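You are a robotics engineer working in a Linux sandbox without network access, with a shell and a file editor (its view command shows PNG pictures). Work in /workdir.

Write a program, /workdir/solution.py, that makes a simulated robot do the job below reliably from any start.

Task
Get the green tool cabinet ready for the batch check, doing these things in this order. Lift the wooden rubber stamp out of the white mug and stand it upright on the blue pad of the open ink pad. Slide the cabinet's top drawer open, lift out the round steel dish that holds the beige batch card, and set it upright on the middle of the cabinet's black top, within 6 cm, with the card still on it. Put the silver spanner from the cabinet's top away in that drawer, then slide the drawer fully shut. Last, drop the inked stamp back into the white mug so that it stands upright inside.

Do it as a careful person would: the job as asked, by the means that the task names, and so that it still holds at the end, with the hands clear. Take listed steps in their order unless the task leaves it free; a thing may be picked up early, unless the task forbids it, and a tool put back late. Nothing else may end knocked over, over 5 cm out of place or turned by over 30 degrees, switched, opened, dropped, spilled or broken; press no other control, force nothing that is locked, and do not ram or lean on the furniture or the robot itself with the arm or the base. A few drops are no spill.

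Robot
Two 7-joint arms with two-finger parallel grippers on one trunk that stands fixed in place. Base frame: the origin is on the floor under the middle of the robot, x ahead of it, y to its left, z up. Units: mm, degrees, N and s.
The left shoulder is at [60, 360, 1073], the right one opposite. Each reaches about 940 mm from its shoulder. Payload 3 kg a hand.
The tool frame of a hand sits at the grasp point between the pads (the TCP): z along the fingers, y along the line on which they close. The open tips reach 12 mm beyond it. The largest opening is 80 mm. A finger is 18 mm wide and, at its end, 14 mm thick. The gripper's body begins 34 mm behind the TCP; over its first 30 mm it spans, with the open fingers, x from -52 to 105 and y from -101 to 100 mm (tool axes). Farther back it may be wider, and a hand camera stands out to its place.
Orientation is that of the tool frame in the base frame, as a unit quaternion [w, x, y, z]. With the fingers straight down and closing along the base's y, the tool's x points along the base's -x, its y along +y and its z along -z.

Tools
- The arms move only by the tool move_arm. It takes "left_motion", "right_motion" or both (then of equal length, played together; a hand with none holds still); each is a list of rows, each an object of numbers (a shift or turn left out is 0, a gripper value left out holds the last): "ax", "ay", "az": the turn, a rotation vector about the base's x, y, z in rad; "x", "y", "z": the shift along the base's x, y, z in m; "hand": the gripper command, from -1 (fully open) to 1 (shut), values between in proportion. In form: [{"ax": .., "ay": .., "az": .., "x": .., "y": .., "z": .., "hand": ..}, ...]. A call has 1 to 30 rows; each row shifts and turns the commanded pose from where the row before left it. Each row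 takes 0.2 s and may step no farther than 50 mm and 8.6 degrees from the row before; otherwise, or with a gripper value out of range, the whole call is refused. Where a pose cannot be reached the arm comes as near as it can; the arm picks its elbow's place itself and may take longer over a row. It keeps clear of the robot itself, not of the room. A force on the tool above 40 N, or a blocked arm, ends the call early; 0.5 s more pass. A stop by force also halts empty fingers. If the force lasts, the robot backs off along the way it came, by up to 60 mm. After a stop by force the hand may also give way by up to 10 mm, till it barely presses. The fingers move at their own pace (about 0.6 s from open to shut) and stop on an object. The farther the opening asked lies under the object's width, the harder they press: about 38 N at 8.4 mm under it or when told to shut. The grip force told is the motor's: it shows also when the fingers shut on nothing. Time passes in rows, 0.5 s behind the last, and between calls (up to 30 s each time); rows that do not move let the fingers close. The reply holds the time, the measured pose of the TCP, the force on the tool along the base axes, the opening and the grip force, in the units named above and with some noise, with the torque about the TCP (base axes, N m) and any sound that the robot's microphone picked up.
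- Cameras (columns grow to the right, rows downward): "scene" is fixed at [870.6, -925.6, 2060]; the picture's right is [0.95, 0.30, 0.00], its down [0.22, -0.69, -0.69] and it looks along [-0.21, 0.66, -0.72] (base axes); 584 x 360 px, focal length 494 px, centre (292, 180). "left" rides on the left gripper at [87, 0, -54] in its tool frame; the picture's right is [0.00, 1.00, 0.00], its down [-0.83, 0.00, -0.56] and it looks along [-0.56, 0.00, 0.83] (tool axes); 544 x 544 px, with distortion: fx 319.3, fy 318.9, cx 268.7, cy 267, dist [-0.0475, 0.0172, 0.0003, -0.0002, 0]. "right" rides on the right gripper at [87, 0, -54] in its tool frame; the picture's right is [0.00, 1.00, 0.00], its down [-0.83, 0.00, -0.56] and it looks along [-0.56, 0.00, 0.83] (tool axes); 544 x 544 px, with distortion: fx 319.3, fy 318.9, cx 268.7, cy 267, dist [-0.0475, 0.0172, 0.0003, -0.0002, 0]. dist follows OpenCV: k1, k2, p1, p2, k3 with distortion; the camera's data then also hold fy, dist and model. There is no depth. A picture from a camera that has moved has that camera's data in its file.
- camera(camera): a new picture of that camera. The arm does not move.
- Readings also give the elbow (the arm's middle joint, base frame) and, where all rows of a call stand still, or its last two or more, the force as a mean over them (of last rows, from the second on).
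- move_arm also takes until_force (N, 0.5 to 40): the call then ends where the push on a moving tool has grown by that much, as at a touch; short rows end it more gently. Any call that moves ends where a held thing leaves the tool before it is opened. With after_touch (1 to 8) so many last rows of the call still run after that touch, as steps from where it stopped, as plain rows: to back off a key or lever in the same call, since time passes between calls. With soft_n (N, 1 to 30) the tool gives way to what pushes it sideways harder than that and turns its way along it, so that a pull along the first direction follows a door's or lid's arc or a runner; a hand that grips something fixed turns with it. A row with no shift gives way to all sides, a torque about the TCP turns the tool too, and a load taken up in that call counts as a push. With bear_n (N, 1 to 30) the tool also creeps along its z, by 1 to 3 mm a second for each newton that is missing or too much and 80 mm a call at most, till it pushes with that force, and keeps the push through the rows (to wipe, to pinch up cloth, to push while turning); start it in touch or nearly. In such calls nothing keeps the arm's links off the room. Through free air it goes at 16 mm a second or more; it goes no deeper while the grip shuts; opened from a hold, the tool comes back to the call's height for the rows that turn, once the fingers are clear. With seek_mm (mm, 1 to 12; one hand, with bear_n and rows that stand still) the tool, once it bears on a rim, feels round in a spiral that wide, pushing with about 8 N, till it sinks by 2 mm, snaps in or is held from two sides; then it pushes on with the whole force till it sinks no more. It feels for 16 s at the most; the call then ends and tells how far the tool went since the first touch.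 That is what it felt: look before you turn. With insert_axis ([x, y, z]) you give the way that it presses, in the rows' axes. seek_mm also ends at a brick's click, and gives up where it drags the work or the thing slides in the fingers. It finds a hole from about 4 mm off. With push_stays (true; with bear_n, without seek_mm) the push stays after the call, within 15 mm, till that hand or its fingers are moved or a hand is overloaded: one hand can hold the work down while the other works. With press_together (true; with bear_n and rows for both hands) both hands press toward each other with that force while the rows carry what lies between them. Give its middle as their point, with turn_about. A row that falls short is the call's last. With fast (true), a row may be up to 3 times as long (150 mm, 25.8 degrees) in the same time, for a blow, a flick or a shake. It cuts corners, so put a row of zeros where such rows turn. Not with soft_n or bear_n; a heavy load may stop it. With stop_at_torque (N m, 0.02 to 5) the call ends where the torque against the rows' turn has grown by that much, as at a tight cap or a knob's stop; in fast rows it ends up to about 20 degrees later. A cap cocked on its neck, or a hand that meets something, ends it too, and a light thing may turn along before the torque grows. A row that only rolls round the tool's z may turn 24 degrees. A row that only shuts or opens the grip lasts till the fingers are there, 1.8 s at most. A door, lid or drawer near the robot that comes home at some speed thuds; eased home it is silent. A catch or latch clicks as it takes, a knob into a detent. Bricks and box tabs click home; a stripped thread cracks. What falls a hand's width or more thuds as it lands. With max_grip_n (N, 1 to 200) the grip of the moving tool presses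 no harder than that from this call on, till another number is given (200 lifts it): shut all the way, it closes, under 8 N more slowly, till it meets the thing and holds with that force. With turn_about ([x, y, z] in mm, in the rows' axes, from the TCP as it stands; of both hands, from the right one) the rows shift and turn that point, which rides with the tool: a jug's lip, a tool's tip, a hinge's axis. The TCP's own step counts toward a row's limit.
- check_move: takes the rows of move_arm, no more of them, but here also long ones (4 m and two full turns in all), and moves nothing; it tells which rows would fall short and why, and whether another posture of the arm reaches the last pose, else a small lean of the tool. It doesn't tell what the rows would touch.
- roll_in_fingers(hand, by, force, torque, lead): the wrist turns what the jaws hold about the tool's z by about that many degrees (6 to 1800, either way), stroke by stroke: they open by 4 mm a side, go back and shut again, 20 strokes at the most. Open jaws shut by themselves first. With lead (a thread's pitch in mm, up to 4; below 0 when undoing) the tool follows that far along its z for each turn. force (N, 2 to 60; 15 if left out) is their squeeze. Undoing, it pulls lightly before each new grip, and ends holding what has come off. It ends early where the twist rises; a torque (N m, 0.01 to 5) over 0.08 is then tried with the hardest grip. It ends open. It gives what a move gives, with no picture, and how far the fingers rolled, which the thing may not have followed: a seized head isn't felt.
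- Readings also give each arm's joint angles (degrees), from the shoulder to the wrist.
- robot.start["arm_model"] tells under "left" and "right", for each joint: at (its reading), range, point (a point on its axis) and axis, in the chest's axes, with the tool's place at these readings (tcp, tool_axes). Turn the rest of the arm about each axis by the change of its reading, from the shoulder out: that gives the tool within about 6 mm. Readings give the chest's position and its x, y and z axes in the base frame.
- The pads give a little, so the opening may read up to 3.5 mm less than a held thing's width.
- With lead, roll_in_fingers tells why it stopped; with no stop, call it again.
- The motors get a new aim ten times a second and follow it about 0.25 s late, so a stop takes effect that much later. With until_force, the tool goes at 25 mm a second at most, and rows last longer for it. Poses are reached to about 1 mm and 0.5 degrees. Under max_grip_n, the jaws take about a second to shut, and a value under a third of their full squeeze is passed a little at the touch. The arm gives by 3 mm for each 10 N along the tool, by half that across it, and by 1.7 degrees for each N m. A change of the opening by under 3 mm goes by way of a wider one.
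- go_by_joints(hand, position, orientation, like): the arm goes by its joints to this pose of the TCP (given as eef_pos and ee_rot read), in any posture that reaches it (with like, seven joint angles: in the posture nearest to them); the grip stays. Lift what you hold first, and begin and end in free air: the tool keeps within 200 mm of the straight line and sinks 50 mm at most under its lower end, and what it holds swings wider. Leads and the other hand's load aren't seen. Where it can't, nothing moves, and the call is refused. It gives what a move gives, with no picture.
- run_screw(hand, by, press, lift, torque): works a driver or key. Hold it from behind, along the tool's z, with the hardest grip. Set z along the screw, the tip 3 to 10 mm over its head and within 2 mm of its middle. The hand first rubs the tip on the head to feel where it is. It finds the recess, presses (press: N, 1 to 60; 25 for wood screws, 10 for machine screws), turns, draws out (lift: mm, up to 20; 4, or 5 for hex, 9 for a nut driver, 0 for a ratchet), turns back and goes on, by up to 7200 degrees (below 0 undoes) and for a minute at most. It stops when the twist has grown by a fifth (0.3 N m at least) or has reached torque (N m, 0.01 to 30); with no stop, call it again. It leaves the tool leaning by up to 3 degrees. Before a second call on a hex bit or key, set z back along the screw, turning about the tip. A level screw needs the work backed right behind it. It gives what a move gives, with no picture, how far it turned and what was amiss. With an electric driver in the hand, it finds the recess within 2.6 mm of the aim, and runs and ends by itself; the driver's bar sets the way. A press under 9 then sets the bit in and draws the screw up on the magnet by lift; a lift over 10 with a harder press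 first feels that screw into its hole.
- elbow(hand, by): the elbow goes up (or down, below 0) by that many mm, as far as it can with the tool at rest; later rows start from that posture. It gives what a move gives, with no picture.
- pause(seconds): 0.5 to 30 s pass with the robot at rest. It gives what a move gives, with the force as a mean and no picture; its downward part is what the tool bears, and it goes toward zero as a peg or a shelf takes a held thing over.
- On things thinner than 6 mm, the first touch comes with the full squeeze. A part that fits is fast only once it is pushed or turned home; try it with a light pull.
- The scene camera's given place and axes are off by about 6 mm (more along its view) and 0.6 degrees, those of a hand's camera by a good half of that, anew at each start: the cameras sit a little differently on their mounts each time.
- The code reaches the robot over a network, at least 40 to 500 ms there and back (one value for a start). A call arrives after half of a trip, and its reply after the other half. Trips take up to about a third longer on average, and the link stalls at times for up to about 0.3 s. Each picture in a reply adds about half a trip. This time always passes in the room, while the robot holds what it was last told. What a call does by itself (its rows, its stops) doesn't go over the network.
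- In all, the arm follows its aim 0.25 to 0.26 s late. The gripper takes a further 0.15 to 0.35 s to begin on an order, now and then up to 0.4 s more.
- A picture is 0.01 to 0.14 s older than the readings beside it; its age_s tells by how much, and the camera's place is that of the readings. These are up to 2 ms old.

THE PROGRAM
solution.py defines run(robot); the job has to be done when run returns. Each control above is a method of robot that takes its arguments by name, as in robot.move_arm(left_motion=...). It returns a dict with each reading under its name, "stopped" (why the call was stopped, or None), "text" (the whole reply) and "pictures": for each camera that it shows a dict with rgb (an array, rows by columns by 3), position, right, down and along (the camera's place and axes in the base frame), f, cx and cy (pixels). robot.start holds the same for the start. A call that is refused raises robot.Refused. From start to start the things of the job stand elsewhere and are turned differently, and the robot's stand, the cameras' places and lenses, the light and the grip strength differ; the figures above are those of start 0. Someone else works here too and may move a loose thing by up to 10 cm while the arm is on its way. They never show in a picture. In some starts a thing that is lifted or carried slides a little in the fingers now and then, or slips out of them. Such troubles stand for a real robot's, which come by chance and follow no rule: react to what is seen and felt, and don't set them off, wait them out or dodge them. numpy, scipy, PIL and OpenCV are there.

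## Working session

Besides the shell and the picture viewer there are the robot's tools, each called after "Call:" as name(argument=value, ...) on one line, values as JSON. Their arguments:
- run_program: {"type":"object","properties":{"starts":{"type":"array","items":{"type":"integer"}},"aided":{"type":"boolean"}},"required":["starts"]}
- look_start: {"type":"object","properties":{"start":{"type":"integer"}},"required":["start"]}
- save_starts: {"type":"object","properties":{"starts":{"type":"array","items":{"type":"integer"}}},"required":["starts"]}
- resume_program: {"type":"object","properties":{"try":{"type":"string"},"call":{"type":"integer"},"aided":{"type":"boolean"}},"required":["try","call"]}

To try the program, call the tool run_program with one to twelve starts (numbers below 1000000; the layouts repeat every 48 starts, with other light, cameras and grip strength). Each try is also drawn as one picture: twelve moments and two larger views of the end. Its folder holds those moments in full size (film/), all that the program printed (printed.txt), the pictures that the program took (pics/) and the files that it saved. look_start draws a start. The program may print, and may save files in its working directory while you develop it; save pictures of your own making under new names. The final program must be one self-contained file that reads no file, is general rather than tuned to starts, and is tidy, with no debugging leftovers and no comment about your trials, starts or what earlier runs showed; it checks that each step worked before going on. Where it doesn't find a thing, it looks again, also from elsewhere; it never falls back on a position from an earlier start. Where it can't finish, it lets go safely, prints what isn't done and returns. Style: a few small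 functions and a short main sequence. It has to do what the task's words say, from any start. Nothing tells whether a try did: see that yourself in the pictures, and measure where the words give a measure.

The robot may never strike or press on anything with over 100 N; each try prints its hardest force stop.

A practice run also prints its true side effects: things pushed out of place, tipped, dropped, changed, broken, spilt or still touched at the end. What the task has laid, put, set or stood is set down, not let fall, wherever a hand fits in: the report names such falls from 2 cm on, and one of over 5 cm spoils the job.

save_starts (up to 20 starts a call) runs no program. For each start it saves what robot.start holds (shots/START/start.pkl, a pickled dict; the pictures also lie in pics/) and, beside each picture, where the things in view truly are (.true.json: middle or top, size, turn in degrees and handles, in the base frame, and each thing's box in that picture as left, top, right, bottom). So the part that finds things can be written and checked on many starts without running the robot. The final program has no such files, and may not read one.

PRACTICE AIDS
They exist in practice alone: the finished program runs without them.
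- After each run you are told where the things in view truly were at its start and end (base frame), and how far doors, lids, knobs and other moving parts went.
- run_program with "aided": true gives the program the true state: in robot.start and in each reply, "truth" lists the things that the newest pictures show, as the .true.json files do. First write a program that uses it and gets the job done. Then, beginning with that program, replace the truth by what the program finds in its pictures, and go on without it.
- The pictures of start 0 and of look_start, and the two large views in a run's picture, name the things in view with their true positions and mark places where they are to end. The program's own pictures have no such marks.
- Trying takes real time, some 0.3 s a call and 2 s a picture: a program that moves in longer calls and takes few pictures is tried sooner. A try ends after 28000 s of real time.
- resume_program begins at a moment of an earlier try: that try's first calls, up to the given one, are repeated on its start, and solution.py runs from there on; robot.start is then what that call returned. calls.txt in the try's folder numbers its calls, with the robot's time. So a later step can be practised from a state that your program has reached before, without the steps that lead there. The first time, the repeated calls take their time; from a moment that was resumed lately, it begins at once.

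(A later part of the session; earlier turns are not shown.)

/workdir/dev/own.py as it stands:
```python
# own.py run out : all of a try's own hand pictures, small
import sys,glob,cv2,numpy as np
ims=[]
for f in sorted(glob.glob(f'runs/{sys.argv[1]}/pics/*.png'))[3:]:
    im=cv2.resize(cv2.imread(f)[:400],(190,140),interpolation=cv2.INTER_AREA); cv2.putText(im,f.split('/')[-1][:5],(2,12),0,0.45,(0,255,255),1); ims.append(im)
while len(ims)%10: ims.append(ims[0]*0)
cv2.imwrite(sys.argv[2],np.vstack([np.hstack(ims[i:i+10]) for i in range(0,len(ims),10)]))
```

View /tmp/o3.png

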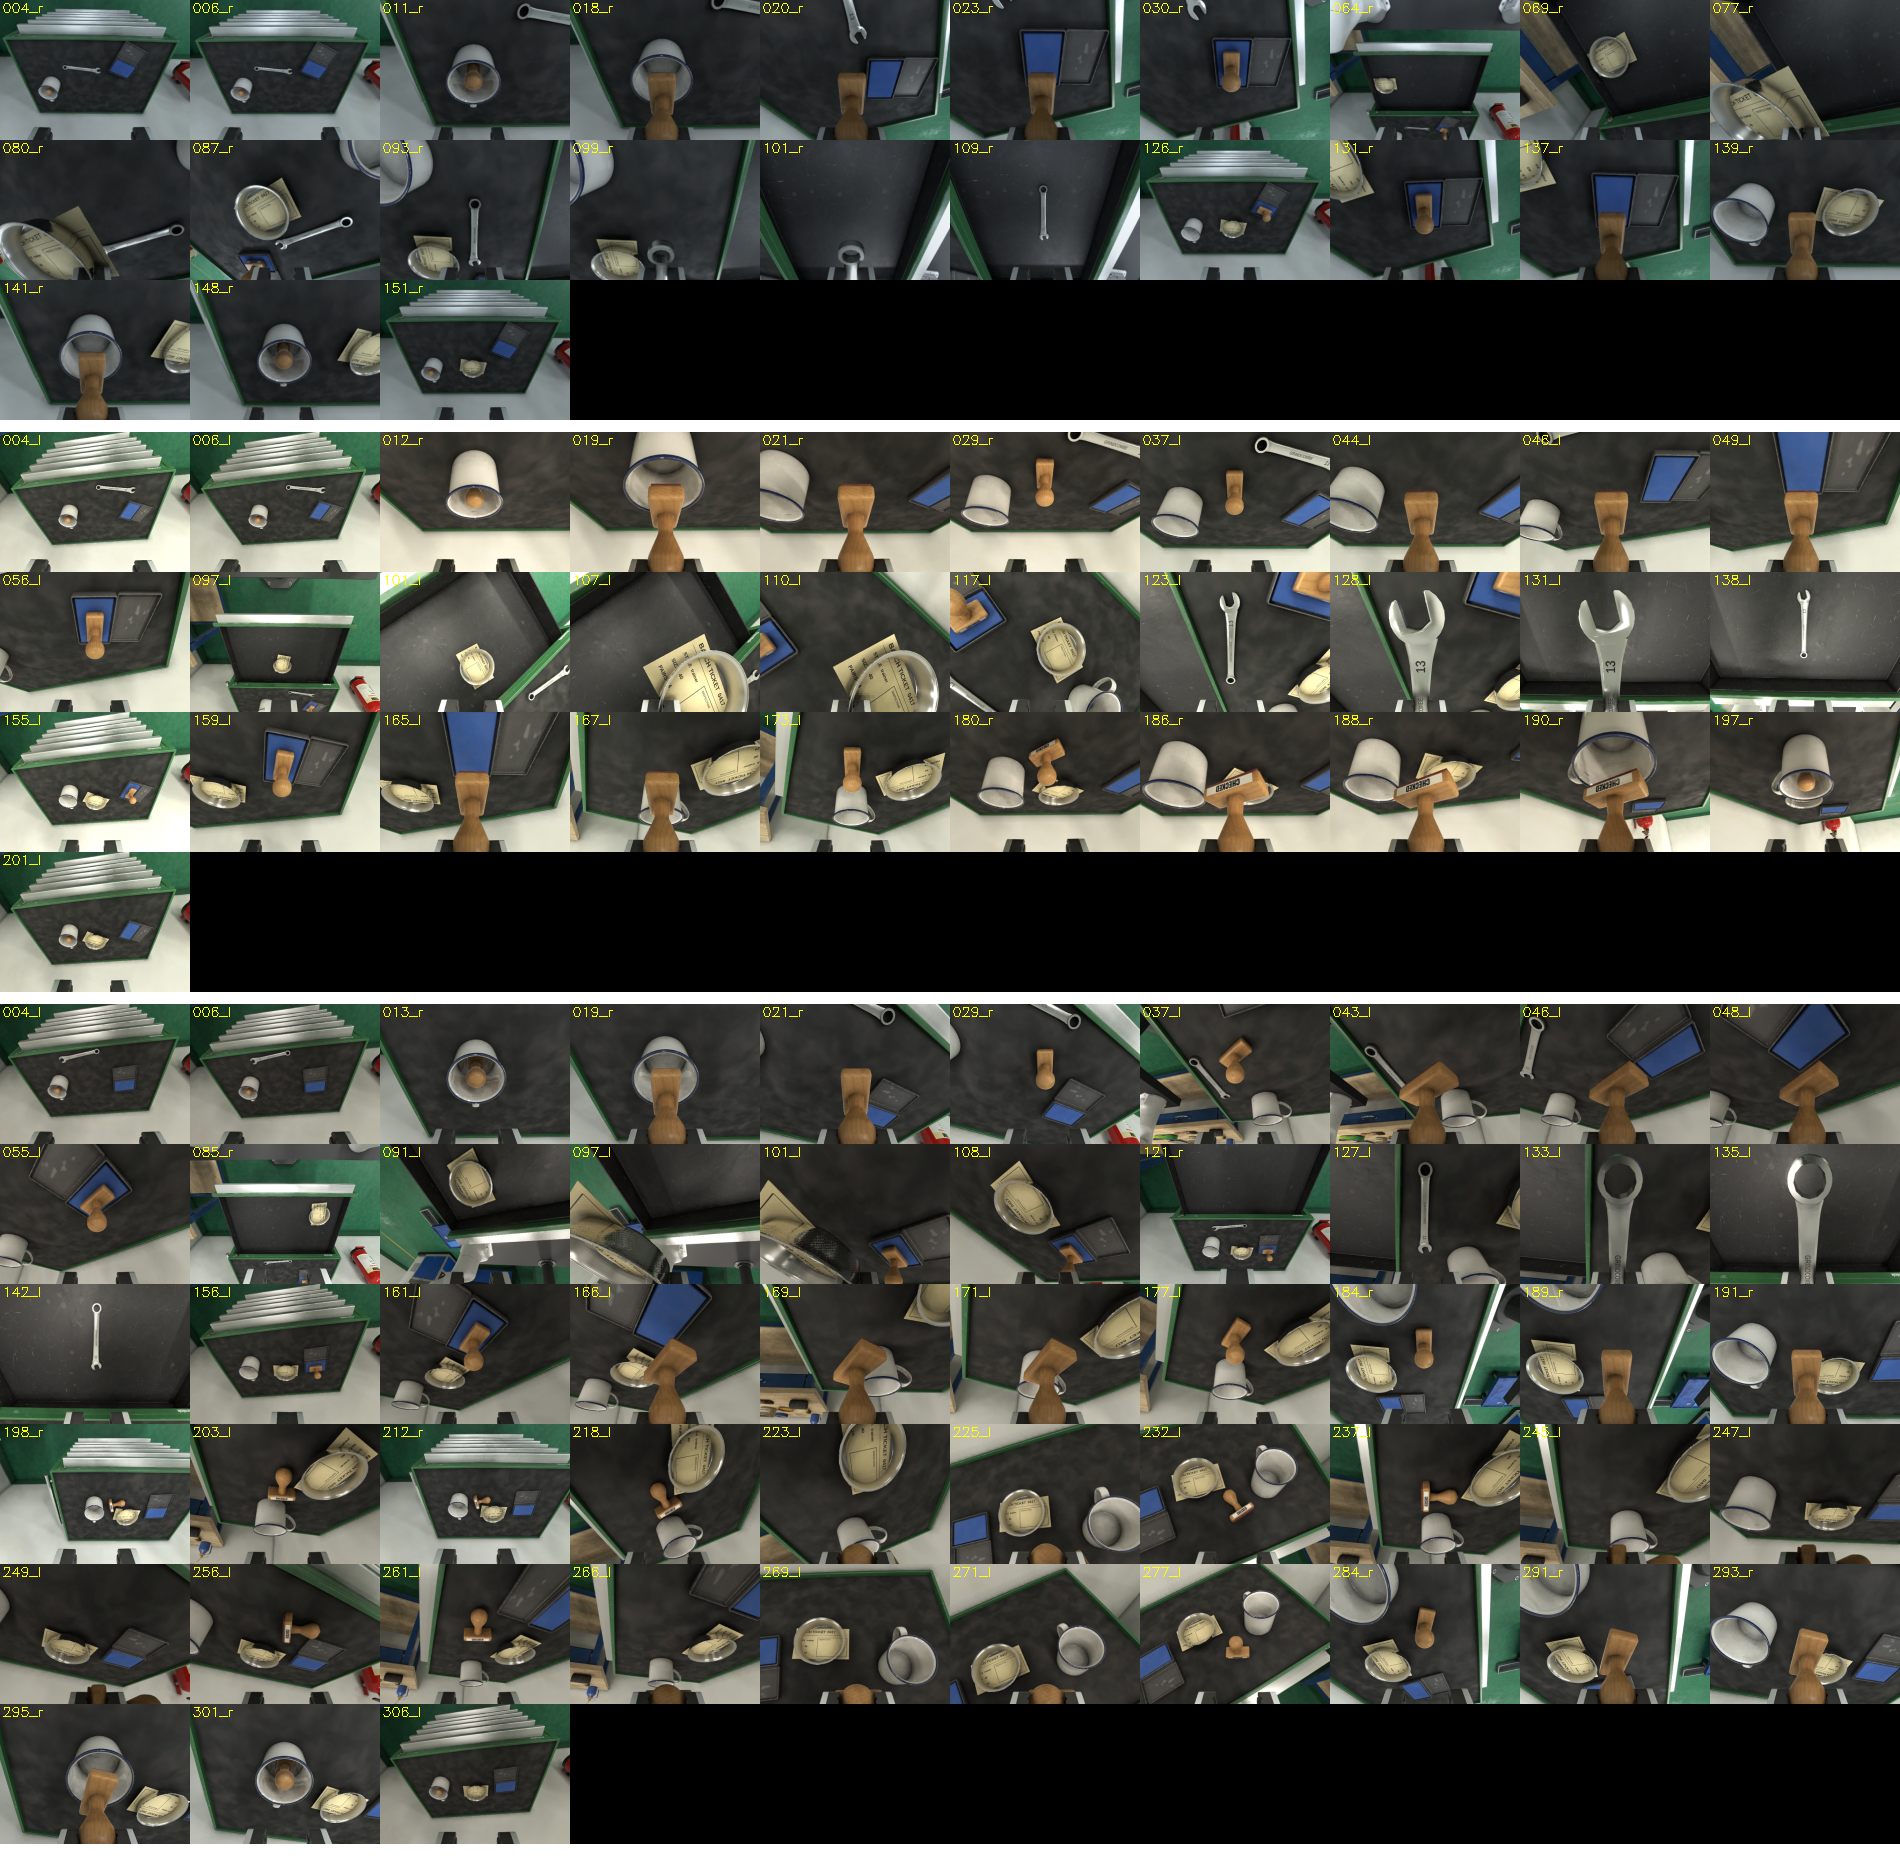

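Call:
run_program(starts=[590,591,592,593,594,595,596,597,598,599,600,601])

```text
start 590: the program ran to its end; ended at 465 s after 211 calls; force stops 0; side effects: none; picture: runs/071_start590/film.png
truly, at the start (base frame, mm): rubber stamp middle [750.0, -199.0, 1003.0], turned 0.0 degrees; ink pad top [889.0, 229.0, 974.0], turned -178.0 degrees; top tool cabinet drawer middle [719.0, -50.0, 872.0], slid to 0.0 (shut 0.0, open 375.0); tool cabinet top top [818.0, -50.0, 960.0], turned -90.0 degrees; spanner middle [635.0, -58.0, 964.0], turned 99.0 degrees; enamel mug middle [765.0, -199.0, 1000.0], turned 0.0 degrees
truly, at the end (base frame, mm): rubber stamp middle [751.0, -200.0, 1003.0], turned -1.0 degrees; ink pad top [889.0, 230.0, 974.0], turned -178.0 degrees; top tool cabinet drawer middle [719.0, -50.0, 872.0], slid to -0.0 (shut 0.0, open 375.0); steel parts dish middle [819.0, -48.0, 977.0], turned 40.0 degrees; tool cabinet top top [818.0, -50.0, 960.0], turned -90.0 degrees; enamel mug middle [765.0, -200.0, 1000.0], turned 0.0 degrees
truly, parts that move: top tool cabinet drawer slides from 0 (shut) to 375 (open) mm: 0 at the start, 0 to 359.9 on the way, -0 at the end; second tool cabinet drawer slides from 0 (shut) to 375 (open) mm: 0 at the start, 0 to 0 on the way, 0 at the end; third tool cabinet drawer slides from 0 (shut) to 375 (open) mm: 0 at the start, 0 to 0 on the way, 0 at the end; fourth tool cabinet drawer slides from 0 (shut) to 375 (open) mm: 0 at the start, 0 to 0 on the way, 0 at the end

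start 591: the program ran to its end; ended at 341 s after 164 calls; force stops 0; side effects: none; picture: runs/071_start591/film.png
truly, at the start (base frame, mm): rubber stamp middle [776.0, -150.0, 1003.0], turned 0.0 degrees; ink pad top [938.0, 318.0, 974.0], turned 114.0 degrees; top tool cabinet drawer middle [719.0, 50.0, 872.0], slid to 0.0 (shut 0.0, open 375.0); tool cabinet top top [818.0, 50.0, 960.0], turned -90.0 degrees; spanner middle [647.0, 0.0, 964.0], turned -110.0 degrees; enamel mug middle [791.0, -150.0, 1000.0], turned 0.0 degrees
truly, at the end (base frame, mm): rubber stamp middle [775.0, -148.0, 1003.0], turned 0.0 degrees; ink pad top [938.0, 318.0, 974.0], turned 114.0 degrees; top tool cabinet drawer middle [719.0, 50.0, 872.0], slid to -0.0 (shut 0.0, open 375.0); steel parts dish middle [818.0, 53.0, 977.0], turned 20.0 degrees; tool cabinet top top [818.0, 50.0, 960.0], turned -90.0 degrees; enamel mug middle [791.0, -150.0, 1000.0], turned 0.0 degrees; rubber mallet middle [370.0, -728.0, 929.0], turned 85.0 degrees
truly, parts that move: top tool cabinet drawer slides from 0 (shut) to 375 (open) mm: 0 at the start, 0 to 363.5 on the way, -0 at the end; second tool cabinet drawer slides from 0 (shut) to 375 (open) mm: 0 at the start, 0 to 0 on the way, 0 at the end; third tool cabinet drawer slides from 0 (shut) to 375 (open) mm: 0 at the start, 0 to 0 on the way, 0 at the end; fourth tool cabinet drawer slides from 0 (shut) to 375 (open) mm: 0 at the start, 0 to 0 on the way, 0 at the end

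start 592: the program ran to its end; ended at 318 s after 123 calls; force stops 0; side effects: none; picture: runs/071_start592/film.png
truly, at the start (base frame, mm): rubber stamp middle [750.0, -118.0, 1003.0], turned 0.0 degrees; ink pad top [859.0, 206.0, 974.0], turned -36.0 degrees; top tool cabinet drawer middle [719.0, 0.0, 872.0], slid to 0.0 (shut 0.0, open 375.0); tool cabinet top top [818.0, 0.0, 960.0], turned -90.0 degrees; spanner middle [679.0, 219.0, 964.0], turned -154.0 degrees; enamel mug middle [765.0, -118.0, 1000.0], turned 0.0 degrees
truly, at the end (base frame, mm): rubber stamp middle [748.0, -120.0, 1003.0], turned -48.0 degrees; ink pad top [859.0, 206.0, 974.0], turned -36.0 degrees; top tool cabinet drawer middle [719.0, 0.0, 872.0], slid to -0.0 (shut 0.0, open 375.0); steel parts dish middle [818.0, 3.0, 977.0], turned 20.0 degrees; tool cabinet top top [818.0, 0.0, 960.0], turned -90.0 degrees; enamel mug middle [766.0, -118.0, 1000.0], turned -1.0 degrees
truly, parts that move: top tool cabinet drawer slides from 0 (shut) to 375 (open) mm: 0 at the start, 0 to 363.2 on the way, -0 at the end; second tool cabinet drawer slides from 0 (shut) to 375 (open) mm: 0 at the start, 0 to 0 on the way, 0 at the end; third tool cabinet drawer slides from 0 (shut) to 375 (open) mm: 0 at the start, 0 to 0 on the way, 0 at the end; fourth tool cabinet drawer slides from 0 (shut) to 375 (open) mm: 0 at the start, 0 to 0 on the way, 0 at the end

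start 593: the program ran to its end; ended at 321 s after 125 calls; force stops 0; side effects: none; picture: runs/071_start593/film.png
truly, at the start (base frame, mm): rubber stamp middle [714.0, -200.0, 1003.0], turned 0.0 degrees; ink pad top [718.0, 246.0, 974.0], turned -101.0 degrees; top tool cabinet drawer middle [719.0, 0.0, 872.0], slid to 0.0 (shut 0.0, open 375.0); tool cabinet top top [818.0, 0.0, 960.0], turned -90.0 degrees; spanner middle [637.0, -9.0, 964.0], turned -109.0 degrees; enamel mug middle [729.0, -200.0, 1000.0], turned 0.0 degrees; ink pad middle [754.0, 239.0, 968.0], turned -101.0 degrees
truly, at the end (base frame, mm): rubber stamp middle [715.0, -200.0, 1003.0], turned 90.0 degrees; ink pad top [718.0, 246.0, 974.0], turned -101.0 degrees; top tool cabinet drawer middle [719.0, 0.0, 872.0], slid to -0.0 (shut 0.0, open 375.0); steel parts dish middle [816.0, 2.0, 977.0], turned 40.0 degrees; tool cabinet top top [818.0, 0.0, 960.0], turned -90.0 degrees; enamel mug middle [728.0, -201.0, 1000.0], turned 0.0 degrees
truly, parts that move: top tool cabinet drawer slides from 0 (shut) to 375 (open) mm: 0 at the start, 0 to 362.1 on the way, -0 at the end; second tool cabinet drawer slides from 0 (shut) to 375 (open) mm: 0 at the start, 0 to 0 on the way, 0 at the end; third tool cabinet drawer slides from 0 (shut) to 375 (open) mm: 0 at the start, 0 to 0 on the way, 0 at the end; fourth tool cabinet drawer slides from 0 (shut) to 375 (open) mm: 0 at the start, 0 to 0 on the way, 0 at the end

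start 594: the program ran to its end; ended at 529 s after 226 calls; force stops 0; side effects: none; picture: runs/071_start594/film.png
truly, at the start (base frame, mm): rubber stamp middle [747.0, -200.0, 1003.0], turned 0.0 degrees; ink pad top [817.0, 153.0, 974.0], turned -79.0 degrees; top tool cabinet drawer middle [769.0, 0.0, 872.0], slid to 0.0 (shut 0.0, open 375.0); tool cabinet top top [868.0, 0.0, 960.0], turned -90.0 degrees; spanner middle [667.0, -30.0, 964.0], turned 90.0 degrees; enamel mug middle [762.0, -200.0, 1000.0], turned 0.0 degrees; ink pad middle [853.0, 160.0, 968.0], turned -79.0 degrees
truly, at the end (base frame, mm): rubber stamp middle [747.0, -200.0, 1003.0], turned 0.0 degrees; ink pad top [818.0, 153.0, 974.0], turned -79.0 degrees; top tool cabinet drawer middle [769.0, 0.0, 872.0], slid to -0.0 (shut 0.0, open 375.0); steel parts dish middle [865.0, 3.0, 977.0], turned -178.0 degrees; tool cabinet top top [868.0, 0.0, 960.0], turned -90.0 degrees; enamel mug middle [762.0, -200.0, 1000.0], turned 0.0 degrees; rubber mallet middle [420.0, -778.0, 929.0], turned 85.0 degrees
truly, parts that move: top tool cabinet drawer slides from 0 (shut) to 375 (open) mm: 0 at the start, 0 to 364.9 on the way, -0 at the end; second tool cabinet drawer slides from 0 (shut) to 375 (open) mm: 0 at the start, 0 to 0 on the way, 0 at the end; third tool cabinet drawer slides from 0 (shut) to 375 (open) mm: 0 at the start, 0 to 0 on the way, 0 at the end; fourth tool cabinet drawer slides from 0 (shut) to 375 (open) mm: 0 at the start, 0 to 0 on the way, 0 at the end

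start 595: the program ran to its end; ended at 256 s after 117 calls; force stops 0; side effects: none; picture: runs/071_start595/film.png
truly, at the start (base frame, mm): rubber stamp middle [791.0, 340.0, 1003.0], turned 45.0 degrees; ink pad top [706.0, 738.0, 974.0], turned 117.0 degrees; top tool cabinet drawer middle [685.0, 402.0, 872.0], slid to 0.0 (shut 0.0, open 375.0); tool cabinet top top [755.0, 472.0, 960.0], turned -45.0 degrees; spanner middle [668.0, 527.0, 964.0], turned 41.0 degrees; enamel mug middle [802.0, 351.0, 1000.0], turned 45.0 degrees
truly, at the end (base frame, mm): rubber stamp middle [792.0, 340.0, 1003.0], turned 45.0 degrees; ink pad top [705.0, 737.0, 974.0], turned 117.0 degrees; top tool cabinet drawer middle [685.0, 402.0, 872.0], slid to -0.0 (shut 0.0, open 375.0); steel parts dish middle [753.0, 469.0, 977.0], turned -138.0 degrees; tool cabinet top top [755.0, 472.0, 960.0], turned -45.0 degrees; enamel mug middle [802.0, 351.0, 1000.0], turned 45.0 degrees
truly, parts that move: top tool cabinet drawer slides from 0 (shut) to 375 (open) mm: 0 at the start, 0 to 369 on the way, -0 at the end; second tool cabinet drawer slides from 0 (shut) to 375 (open) mm: 0 at the start, 0 to 0 on the way, 0 at the end; third tool cabinet drawer slides from 0 (shut) to 375 (open) mm: 0 at the start, 0 to 0 on the way, 0 at the end; fourth tool cabinet drawer slides from 0 (shut) to 375 (open) mm: 0 at the start, 0 to 0 on the way, 0 at the end

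start 596: the program ran to its end; ended at 324 s after 163 calls; force stops 0; side effects: none; picture: runs/071_start596/film.png
truly, at the start (base frame, mm): rubber stamp middle [898.0, -49.0, 1003.0], turned 45.0 degrees; ink pad top [815.0, 306.0, 974.0], turned 101.0 degrees; top tool cabinet drawer middle [756.0, 49.0, 872.0], slid to 0.0 (shut 0.0, open 375.0); tool cabinet top top [826.0, 119.0, 960.0], turned -45.0 degrees; spanner middle [583.0, 160.0, 964.0], turned 121.0 degrees; enamel mug middle [909.0, -39.0, 1000.0], turned 45.0 degrees; ink pad middle [779.0, 298.0, 968.0], turned 101.0 degrees
truly, at the end (base frame, mm): rubber stamp middle [899.0, -49.0, 1003.0], turned -31.0 degrees; ink pad top [815.0, 306.0, 974.0], turned 101.0 degrees; top tool cabinet drawer middle [756.0, 49.0, 872.0], slid to -0.0 (shut 0.0, open 375.0); steel parts dish middle [823.0, 119.0, 977.0], turned 61.0 degrees; tool cabinet top top [826.0, 119.0, 960.0], turned -45.0 degrees; enamel mug middle [908.0, -39.0, 1000.0], turned 45.0 degrees
truly, parts that move: top tool cabinet drawer slides from 0 (shut) to 375 (open) mm: 0 at the start, 0 to 364.5 on the way, -0 at the end; second tool cabinet drawer slides from 0 (shut) to 375 (open) mm: 0 at the start, 0 to 0 on the way, 0 at the end; third tool cabinet drawer slides from 0 (shut) to 375 (open) mm: 0 at the start, 0 to 0 on the way, 0 at the end; fourth tool cabinet drawer slides from 0 (shut) to 375 (open) mm: 0 at the start, 0 to 0 on the way, 0 at the end

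start 597: the program ran to its end; ended at 361 s after 157 calls; force stops 0; side effects: none; picture: runs/071_start597/film.png
truly, at the start (base frame, mm): rubber stamp middle [744.0, -250.0, 1003.0], turned 0.0 degrees; ink pad top [933.0, 94.0, 974.0], turned 28.0 degrees; top tool cabinet drawer middle [769.0, -50.0, 872.0], slid to 0.0 (shut 0.0, open 375.0); tool cabinet top top [868.0, -50.0, 960.0], turned -90.0 degrees; spanner middle [736.0, 36.0, 964.0], turned -85.0 degrees; enamel mug middle [759.0, -250.0, 1000.0], turned 0.0 degrees
truly, at the end (base frame, mm): rubber stamp middle [745.0, -246.0, 1003.0], turned -3.0 degrees; ink pad top [933.0, 94.0, 974.0], turned 28.0 degrees; top tool cabinet drawer middle [769.0, -50.0, 872.0], slid to -0.0 (shut 0.0, open 375.0); steel parts dish middle [869.0, -52.0, 977.0], turned 100.0 degrees; tool cabinet top top [868.0, -50.0, 960.0], turned -90.0 degrees; enamel mug middle [759.0, -250.0, 1000.0], turned 0.0 degrees
truly, parts that move: top tool cabinet drawer slides from 0 (shut) to 375 (open) mm: 0 at the start, 0 to 361.5 on the way, -0 at the end; second tool cabinet drawer slides from 0 (shut) to 375 (open) mm: 0 at the start, 0 to 0 on the way, 0 at the end; third tool cabinet drawer slides from 0 (shut) to 375 (open) mm: 0 at the start, 0 to 0 on the way, 0 at the end; fourth tool cabinet drawer slides from 0 (shut) to 375 (open) mm: 0 at the start, 0 to 0 on the way, 0 at the end

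start 598: the program ran to its end; ended at 269 s after 125 calls; force stops 0; side effects: none; picture: runs/071_start598/film.png
truly, at the start (base frame, mm): rubber stamp middle [820.0, 312.0, 1003.0], turned 45.0 degrees; ink pad top [606.0, 658.0, 974.0], turned -114.0 degrees; top tool cabinet drawer middle [685.0, 402.0, 872.0], slid to 0.0 (shut 0.0, open 375.0); tool cabinet top top [755.0, 472.0, 960.0], turned -45.0 degrees; spanner middle [639.0, 412.0, 964.0], turned 153.0 degrees; enamel mug middle [830.0, 322.0, 1000.0], turned 45.0 degrees; ink pad middle [639.0, 643.0, 968.0], turned -114.0 degrees
truly, at the end (base frame, mm): rubber stamp middle [817.0, 306.0, 1003.0], turned -17.0 degrees; ink pad top [606.0, 658.0, 974.0], turned -114.0 degrees; top tool cabinet drawer middle [685.0, 402.0, 872.0], slid to -0.0 (shut 0.0, open 375.0); steel parts dish middle [754.0, 471.0, 977.0], turned 45.0 degrees; tool cabinet top top [755.0, 472.0, 960.0], turned -45.0 degrees; enamel mug middle [830.0, 317.0, 1000.0], turned 44.0 degrees; ink pad middle [639.0, 643.0, 968.0], turned -114.0 degrees
truly, parts that move: top tool cabinet drawer slides from 0 (shut) to 375 (open) mm: 0 at the start, 0 to 363.6 on the way, -0 at the end; second tool cabinet drawer slides from 0 (shut) to 375 (open) mm: 0 at the start, 0 to 0 on the way, 0 at the end; third tool cabinet drawer slides from 0 (shut) to 375 (open) mm: 0 at the start, 0 to 0 on the way, 0 at the end; fourth tool cabinet drawer slides from 0 (shut) to 375 (open) mm: 0 at the start, 0 to 0 on the way, 0 at the end

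start 599: the program ran to its end; ended at 169 s after 80 calls; force stops 0; side effects: none; picture: runs/071_start599/film.png
truly, at the start (base frame, mm): rubber stamp middle [670.0, 316.0, 1003.0], turned 45.0 degrees; ink pad top [521.0, 701.0, 974.0], turned 33.0 degrees; top tool cabinet drawer middle [544.0, 473.0, 872.0], slid to 0.0 (shut 0.0, open 375.0); tool cabinet top top [614.0, 543.0, 960.0], turned -45.0 degrees; spanner middle [407.0, 551.0, 964.0], turned 146.0 degrees; enamel mug middle [680.0, 327.0, 1000.0], turned 45.0 degrees; ink pad middle [502.0, 732.0, 968.0], turned 33.0 degrees
truly, at the end (base frame, mm): rubber stamp middle [521.0, 699.0, 1013.0], turned 32.0 degrees; ink pad top [522.0, 702.0, 974.0], turned 33.0 degrees; top tool cabinet drawer middle [426.0, 355.0, 872.0], slid to 167.5 (shut 0.0, open 375.0); tool cabinet top top [614.0, 543.0, 960.0], turned -45.0 degrees; spanner middle [407.0, 551.0, 964.0], turned 146.0 degrees; enamel mug middle [680.0, 327.0, 1000.0], turned 45.0 degrees; ink pad middle [502.0, 732.0, 968.0], turned 33.0 degrees
truly, parts that move: top tool cabinet drawer slides from 0 (shut) to 375 (open) mm: 0 at the start, 0 to 167.5 on the way, 167.5 at the end; second tool cabinet drawer slides from 0 (shut) to 375 (open) mm: 0 at the start, 0 to 0 on the way, 0 at the end; third tool cabinet drawer slides from 0 (shut) to 375 (open) mm: 0 at the start, 0 to 0 on the way, 0 at the end; fourth tool cabinet drawer slides from 0 (shut) to 375 (open) mm: 0 at the start, 0 to 0 on the way, 0 at the end
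Stopped: I can't find the dish. Not done: set the dish on the middle of the top; put the spanner in the drawer; shut the drawer; put the stamp back in the mug

start 600: the program ran to its end; ended at 391 s after 191 calls; force stops 0; side effects: none; picture: runs/071_start600/film.png
truly, at the start (base frame, mm): rubber stamp middle [875.0, -97.0, 1003.0], turned 45.0 degrees; ink pad top [692.0, 338.0, 974.0], turned 38.0 degrees; top tool cabinet drawer middle [685.0, 49.0, 872.0], slid to 0.0 (shut 0.0, open 375.0); tool cabinet top top [755.0, 119.0, 960.0], turned -45.0 degrees; spanner middle [581.0, 113.0, 964.0], turned 60.0 degrees; enamel mug middle [885.0, -86.0, 1000.0], turned 45.0 degrees
truly, at the end (base frame, mm): rubber stamp middle [868.0, -104.0, 1005.0], turned -26.0 degrees; ink pad top [692.0, 338.0, 974.0], turned 38.0 degrees; top tool cabinet drawer middle [685.0, 49.0, 872.0], slid to -0.0 (shut 0.0, open 375.0); steel parts dish middle [756.0, 119.0, 977.0], turned 45.0 degrees; tool cabinet top top [755.0, 119.0, 960.0], turned -45.0 degrees; enamel mug middle [885.0, -85.0, 1000.0], turned 45.0 degrees
truly, parts that move: top tool cabinet drawer slides from 0 (shut) to 375 (open) mm: 0 at the start, 0 to 365.1 on the way, -0 at the end; second tool cabinet drawer slides from 0 (shut) to 375 (open) mm: 0 at the start, 0 to 0 on the way, 0 at the end; third tool cabinet drawer slides from 0 (shut) to 375 (open) mm: 0 at the start, 0 to 0 on the way, 0 at the end; fourth tool cabinet drawer slides from 0 (shut) to 375 (open) mm: 0 at the start, 0 to 0 on the way, 0 at the end
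Stopped: I can't find the stamp. Not done: put the stamp back in the mug

start 601: the program ran to its end; ended at 446 s after 206 calls; force stops 0; side effects: none; picture: runs/071_start601/film.png
truly, at the start (base frame, mm): rubber stamp middle [720.0, -300.0, 1003.0], turned 0.0 degrees; ink pad top [890.0, 102.0, 974.0], turned 73.0 degrees; top tool cabinet drawer middle [719.0, -100.0, 872.0], slid to 0.0 (shut 0.0, open 375.0); tool cabinet top top [818.0, -100.0, 960.0], turned -90.0 degrees; spanner middle [616.0, -170.0, 964.0], turned -83.0 degrees; enamel mug middle [735.0, -300.0, 1000.0], turned 0.0 degrees
truly, at the end (base frame, mm): rubber stamp middle [720.0, -297.0, 1003.0], turned 4.0 degrees; ink pad top [890.0, 103.0, 974.0], turned 73.0 degrees; top tool cabinet drawer middle [719.0, -100.0, 872.0], slid to -0.0 (shut 0.0, open 375.0); steel parts dish middle [818.0, -104.0, 977.0], turned 142.0 degrees; tool cabinet top top [818.0, -100.0, 960.0], turned -90.0 degrees; enamel mug middle [735.0, -300.0, 1000.0], turned 0.0 degrees
truly, parts that move: top tool cabinet drawer slides from 0 (shut) to 375 (open) mm: 0 at the start, 0 to 362.8 on the way, -0 at the end; second tool cabinet drawer slides from 0 (shut) to 375 (open) mm: 0 at the start, 0 to 0 on the way, 0 at the end; third tool cabinet drawer slides from 0 (shut) to 375 (open) mm: 0 at the start, 0 to 0 on the way, 0 at the end; fourth tool cabinet drawer slides from 0 (shut) to 375 (open) mm: 0 at the start, 0 to 0 on the way, 0 at the end
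```

```bash
cd /workdir; python dev/own.py 071_start600 /tmp/o600.png; ls runs/071_start600/pics | grep png | tail -30; tail -60 runs/071_start600/calls.txt | cut -c1-220
```

```text
057_left.png
089_right.png
095_left.png
101_left.png
104_left.png
111_left.png
117_left.png
122_left.png
126_left.png
133_left.png
150_left.png
155_left.png
160_left.png
162_left.png
169_left.png
176_right.png
183_right.png
186_right.png
188_right.png
194_right.png
196_right.png
200_right.png
203_left.png
206_right.png
208_right.png
212_left.png
215_right.png
218_left.png
222_right.png
227_left.png
131 285.4 s camera
132 287.0 s move_arm
133 292.2 s move_arm
134 293.3 s move_arm
135 294.5 s move_arm
136 295.3 s move_arm
137 295.3 s camera
138 297.3 s move_arm
139 299.7 s go_by_joints
140 301.6 s move_arm
141 304.9 s go_by_joints
142 305.9 s move_arm
143 305.9 s camera
144 309.2 s move_arm
145 311.5 s move_arm
146 312.5 s move_arm
147 313.7 s move_arm
148 314.8 s move_arm
149 316.8 s move_arm
150 316.9 s camera
151 321.2 s move_arm
152 321.3 s camera
153 324.0 s move_arm
154 324.0 s camera
155 326.3 s move_arm
156 330.5 s move_arm
157 331.7 s move_arm
158 332.9 s move_arm
159 334.0 s move_arm
160 334.1 s camera
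161 335.8 s move_arm
162 335.9 s camera
163 337.6 s move_arm
164 339.6 s go_by_joints
165 339.6 s camera
166 342.9 s go_by_joints
167 345.7 s go_by_joints
168 345.8 s camera
169 349.2 s go_by_joints
170 351.2 s go_by_joints
171 351.3 s camera
172 354.0 s go_by_joints
173 354.1 s camera
174 356.8 s go_by_joints
175 359.5 s go_by_joints
176 359.6 s camera
177 363.0 s go_by_joints
178 365.5 s go_by_joints
179 365.6 s camera
180 369.2 s go_by_joints
181 371.8 s go_by_joints
182 371.9 s camera
183 375.4 s go_by_joints
184 379.1 s go_by_joints
185 379.2 s camera
186 383.1 s go_by_joints
187 383.2 s check_move
188 386.4 s move_arm
189 386.4 s camera
190 390.7 s go_by_joints
```

View /tmp/o600.png

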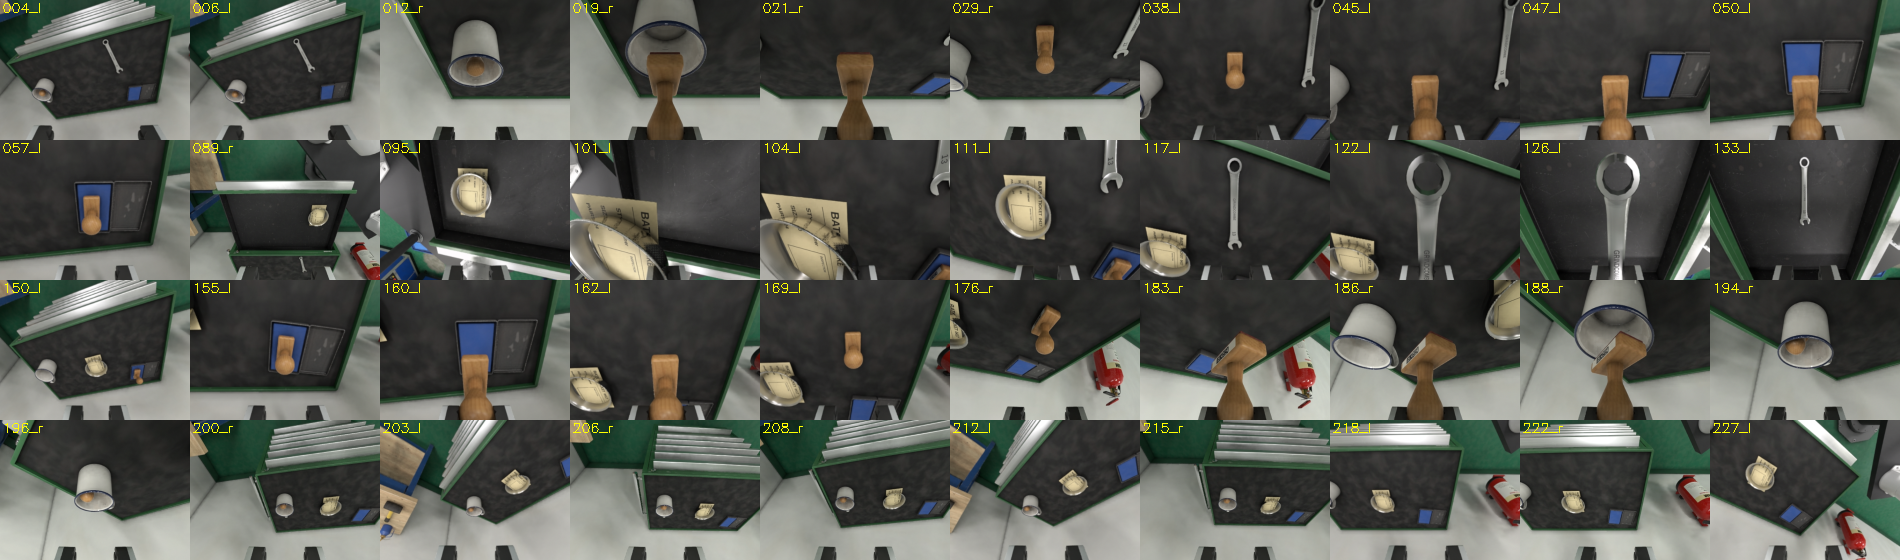

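```bash
cd /workdir && python -c "
import cv2,numpy as np
d='runs/071_start600/pics/'
ims=[cv2.imread(d+n) for n in ('012_right.png','188_right.png','194_right.png','196_right.png')]
ims=[cv2.resize(i[0:420,110:430],None,fx=1.5,fy=1.5,interpolation=cv2.INTER_CUBIC) for i in ims]
cv2.imwrite('/tmp/z.png',np.hstack(ims))"; ls runs/071_start600 runs/071_start600/film; cat dev/mugtest.py; cat dev/mkresume.py; cat dev/harness.py; cat dev/build.sh
```

```text
runs/071_start600:
calls.txt
film
film.png
pics
printed.txt
solution.py

runs/071_start600/film:
00_0s.png
01_26s.png
02_51s.png
03_69s.png
04_91s.png
05_111s.png
06_145s.png
07_176s.png
08_227s.png
09_271s.png
10_340s.png
11_391s.png

# ---- dev: take the stamp out of the mug and put it back, at many leans
def _run(robot):
    job=Job(robot); room=job.room; job.locate_cabinet(); job.find("mug","stamp","pad","spanner")
    kind=KINDS['stamp']; base=kind.costs.copy(); leans=np.round(np.degrees(np.arccos(-kind.grips[:,2,2].clip(-1,1))))
    rng=np.random.default_rng(int(abs(robot.start['left_eef_pos'][0])*10))
    def state(arm):
        T=truth_poses(robot._r.camera(camera='scene')['truth']); C=np.linalg.inv(job.eyes.cabinet)
        return {k:(C@v[0],v[1]) for k,v in {**NOW['truth'],**T}.items()}
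    out=[]
    for lean in LEANS:
        kind.costs=base*0+12*abs(leans-lean)/8+rng.uniform(0,3,len(base))
        worth,arm,grip=room.plan(job.arms,'stamp',room.into_mug(),[])
        got=int(np.round(np.degrees(np.arccos(-grip[2,2].clip(-1,1)))))
        a=state(arm); log('plan TEST',got)
        if not job.pick(arm,'stamp',grip,[]): ok=None
        else:
            b=state(arm); ok=job.put(arm,'stamp',grip,room.into_mug,('mug',)); c=state(arm)
            out.append('%s%d:%.0f/%.0f/t%d'%(arm.name[0],got,gap(a['mug'][0],b['mug'][0]),gap(b['mug'][0],c['mug'][0]),c['stamp'][1])+('' if ok else ' FELL'))
        if not ok or not room.stamp_in_mug():
            out.append('redo'); kind.costs=base; job.find('mug','stamp'); job.bring('stamp',room.into_mug,room.stamp_in_mug,'mug')
    print(*out); job.stand_clear()
LEANS=[32,40,48,24,32,56,40,48,8]
_sd=Job.set_down
def _s(self,arm,name,way,grip):
    calls=self.robot; trail=[]; C=np.linalg.inv(self.eyes.cabinet)
    def peek(tag):
        T=truth_poses(calls._r.camera(camera='scene')['truth'])
        if 'mug' not in T: T=truth_poses(calls._r.camera(camera=arm.name)['truth'])
        if 'mug' in T: trail.append('%s %s t%d'%(tag,np.round((C@T['mug'][0])[:2,3]).astype(int),T['mug'][1]))
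    g,e=arm.grip,arm.ease_to
    def gg(o): r=g(o); peek('open'); return r
    def ee(*a): peek('above'); r=e(*a); peek('down'); return r
    arm.grip,arm.ease_to=gg,ee
    try: return _sd(self,arm,name,way,grip)
    finally: del arm.grip,arm.ease_to; peek('away'); log('plan TRAIL',*trail)
Job.set_down=_s
LEANS=[40,48,40,48,40,48,32,16,0,48,40,48]
# mkresume.py run shot 'python body'  -> dev/resume.py (state of that shot inlined)
import sys,pickle,glob,numpy as np
run,n,body=sys.argv[1],int(sys.argv[2]),sys.argv[3]
mounts={}
for f in sorted(glob.glob(f'runs/{run}/shot*.pkl'))[1:]:
    r=pickle.load(open(f,'rb')); mounts[list(r['pictures'])[0]]=r['state']['mount'].tolist()
for h in ('left','right'): mounts.setdefault(h,np.eye(4).tolist())
st=pickle.load(open(f'runs/{run}/shot{n:03d}.pkl','rb'))['state']
open('dev/resume.py','w').write(f'''

def _run(robot):
    job=Job.__new__(Job); NOW['job']=job; job.robot=robot; job.room=room=Room(); e=job.eyes=Eyes.__new__(Eyes); e.robot=robot; e.room=room
    e.mounts={{k:np.array(v) for k,v in {mounts}.items()}}; e.cabinet=np.array({st['cabinet'].tolist()})
    room.drawer={float(st['drawer'])}; room.things={{k:np.array(v) for k,v in { {k:v.tolist() for k,v in st['things'].items()} }.items()}}
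    job.arms=[Arm(robot,n,e.cabinet) for n in ('left','right')]
    try: {body}
    except Failed as why: print('FAILED',why)
    job.stand_clear()
''')



# ---- development harness
import pickle, time
np.set_printoptions(precision=1, suppress=True, linewidth=200)
NOW={}
def truth_poses(truth):
    N={'rubber stamp':'stamp','enamel mug':'mug','spanner':'spanner','steel parts dish':'dish'}; out={}
    for t in truth:
        n=N.get(t['name'])
        if t['name']=='ink pad' and 'top' in t: n='pad'; p=at(*t['top'],t['yaw'])
        elif n is None: continue
        elif n=='stamp':
            c=np.array(t['centre']); p=at(*c,t['yaw'])
            if t['tilt']>3:
                z=unit(np.array(t['handles'][0])-c); x=unit(p[:3,0]-z*(z@p[:3,0])+[0,0,1e-3]); p[:3,:3]=np.c_[x,np.cross(z,x),z]
            p=p@at(z=-39)
        else:
            p=at(*t['centre'][:2],t['foot_top_z'][0]+(2 if n=='spanner' else 0),t['yaw'])
            if n=='mug': p=p@at(-15.5)
        out[n]=(p,t.get('tilt',0))
    return out
def show(p): return '%s y%d'%(np.round(p[:3,3]).astype(int),yaw_of(p))+(' t%d'%np.degrees(np.arccos(p[2,2].clip(-1,1))) if p[2,2]<.998 else '')
def log(*a):
    if a[0] in ('   see','   held'):
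        name,score,pose=('stamp',*a[1:]) if a[0]=='   held' else a[1:4]; wanted=a[0]=='   held' or a[4]; a=[a[0],name+'!'*wanted,'%.2f'%score]
        if score<.3 and not wanted: return
        if pose is not None:
            a.append(show(pose)); T=NOW.get('truth',{}).get(name)
            if T:
                t=np.linalg.inv(NOW['job'].eyes.cabinet)@T[0]; a.append('err %s'%(pose-t)[:3,3])
                if gap(pose,t)>5 and score>LOOKS[name].least or T[1]>3: a.append(('WRONG ' if gap(pose,t)>5 else '')+'true %s tilt %d'%(show(t),T[1]))
    print(*a, file=open('log.txt', 'a'))
class Spy:
    def __init__(s, robot): s._r=robot; s.start=robot.start; s.Refused=robot.Refused; s.n=0; s.keep(robot.start)
    def keep(s,r):
        if r.get('pictures'):
            pickle.dump({k:v for k,v in r.items() if k!='text'},open('shot%03d.pkl'%s.n,'wb')); NOW['truth']=truth_poses(r.get('truth',[]))
    def __getattr__(s, name):
        def call(**kw):
            try: r=getattr(s._r,name)(**kw)
            except s.Refused as e: log('REFUSED',name,e); raise
            s.n+=1
            if name=='camera':
                j=NOW.get('job'); r['state']=j and dict(things=dict(j.room.things),drawer=j.room.drawer,cabinet=j.eyes.cabinet,mount=j.eyes.mounts[kw['camera']])
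                log('#%d'%s.n,'camera',kw['camera']); s.keep(r); return r
            if name=='check_move':
                if 'short' in r['text']: log('#%d'%s.n,'check',r['text'][:130])
                return r
            h=kw.get('hand') or ('left' if 'left_motion' in kw else 'right')
            rows=kw.get(h+'_motion',[]); j=NOW.get('job'); C=np.linalg.inv(j.eyes.cabinet) if j else np.eye(4)
            ex=[l.replace('the force on the tool changed by as much as was asked; the commanded pose now lies on the row\'s line, as far along as the tool got','touch')[:200] for l in r['text'].split('\n') if not l.startswith(('left_','right_','chest','clock','truth','stops so')) and 'joints allow' not in l]
            log('#%d'%s.n,r['clock'],h[0].upper(),name[:4],len(rows),kw.get('until_force',''),(C@tool_pose(r,h))[:3,3],'F',np.round(r[h+'_wrist_force']).astype(int),'w',r[h+'_opening'],'q',np.round(r[h+'_joint angles']).astype(int),*ex)
            return r
        return call
_move=Arm.move
def _m(self,*poses,**kw):
    r=_move(self,*poses,**kw); e=self.pose()[:3,3]-poses[-1][:3,3]
    if np.linalg.norm(e)>3.5 and 'until_force' not in kw: log('      off',e,'lean',round(np.degrees(np.arccos(-poses[-1][2,2].clip(-1,1)))))
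    return r
Arm.move=_m
_init=Job.__init__
def _i(self,robot): _init(self,robot); NOW['job']=self
Job.__init__=_i
_loc=Job.locate_cabinet
def _l(self):
    rough=self.eyes.cabinet; _loc(self); log('cabinet',self.eyes.cabinet[:2,3],'%.2f'%yaw_of(self.eyes.cabinet),'rough',rough[:2,3])
Job.locate_cabinet=_l
_run=run
def run(robot):
    t=time.process_time()
    try: _run(Spy(robot))
    finally: log('cpu',time.process_time()-t)
cd /workdir; cat src/a_head.py src/b_eyes.py src/c_arm.py src/d_plan.py src/e_job.py dev/harness.py $1 > solution.py; python3 -c "import solution"
```

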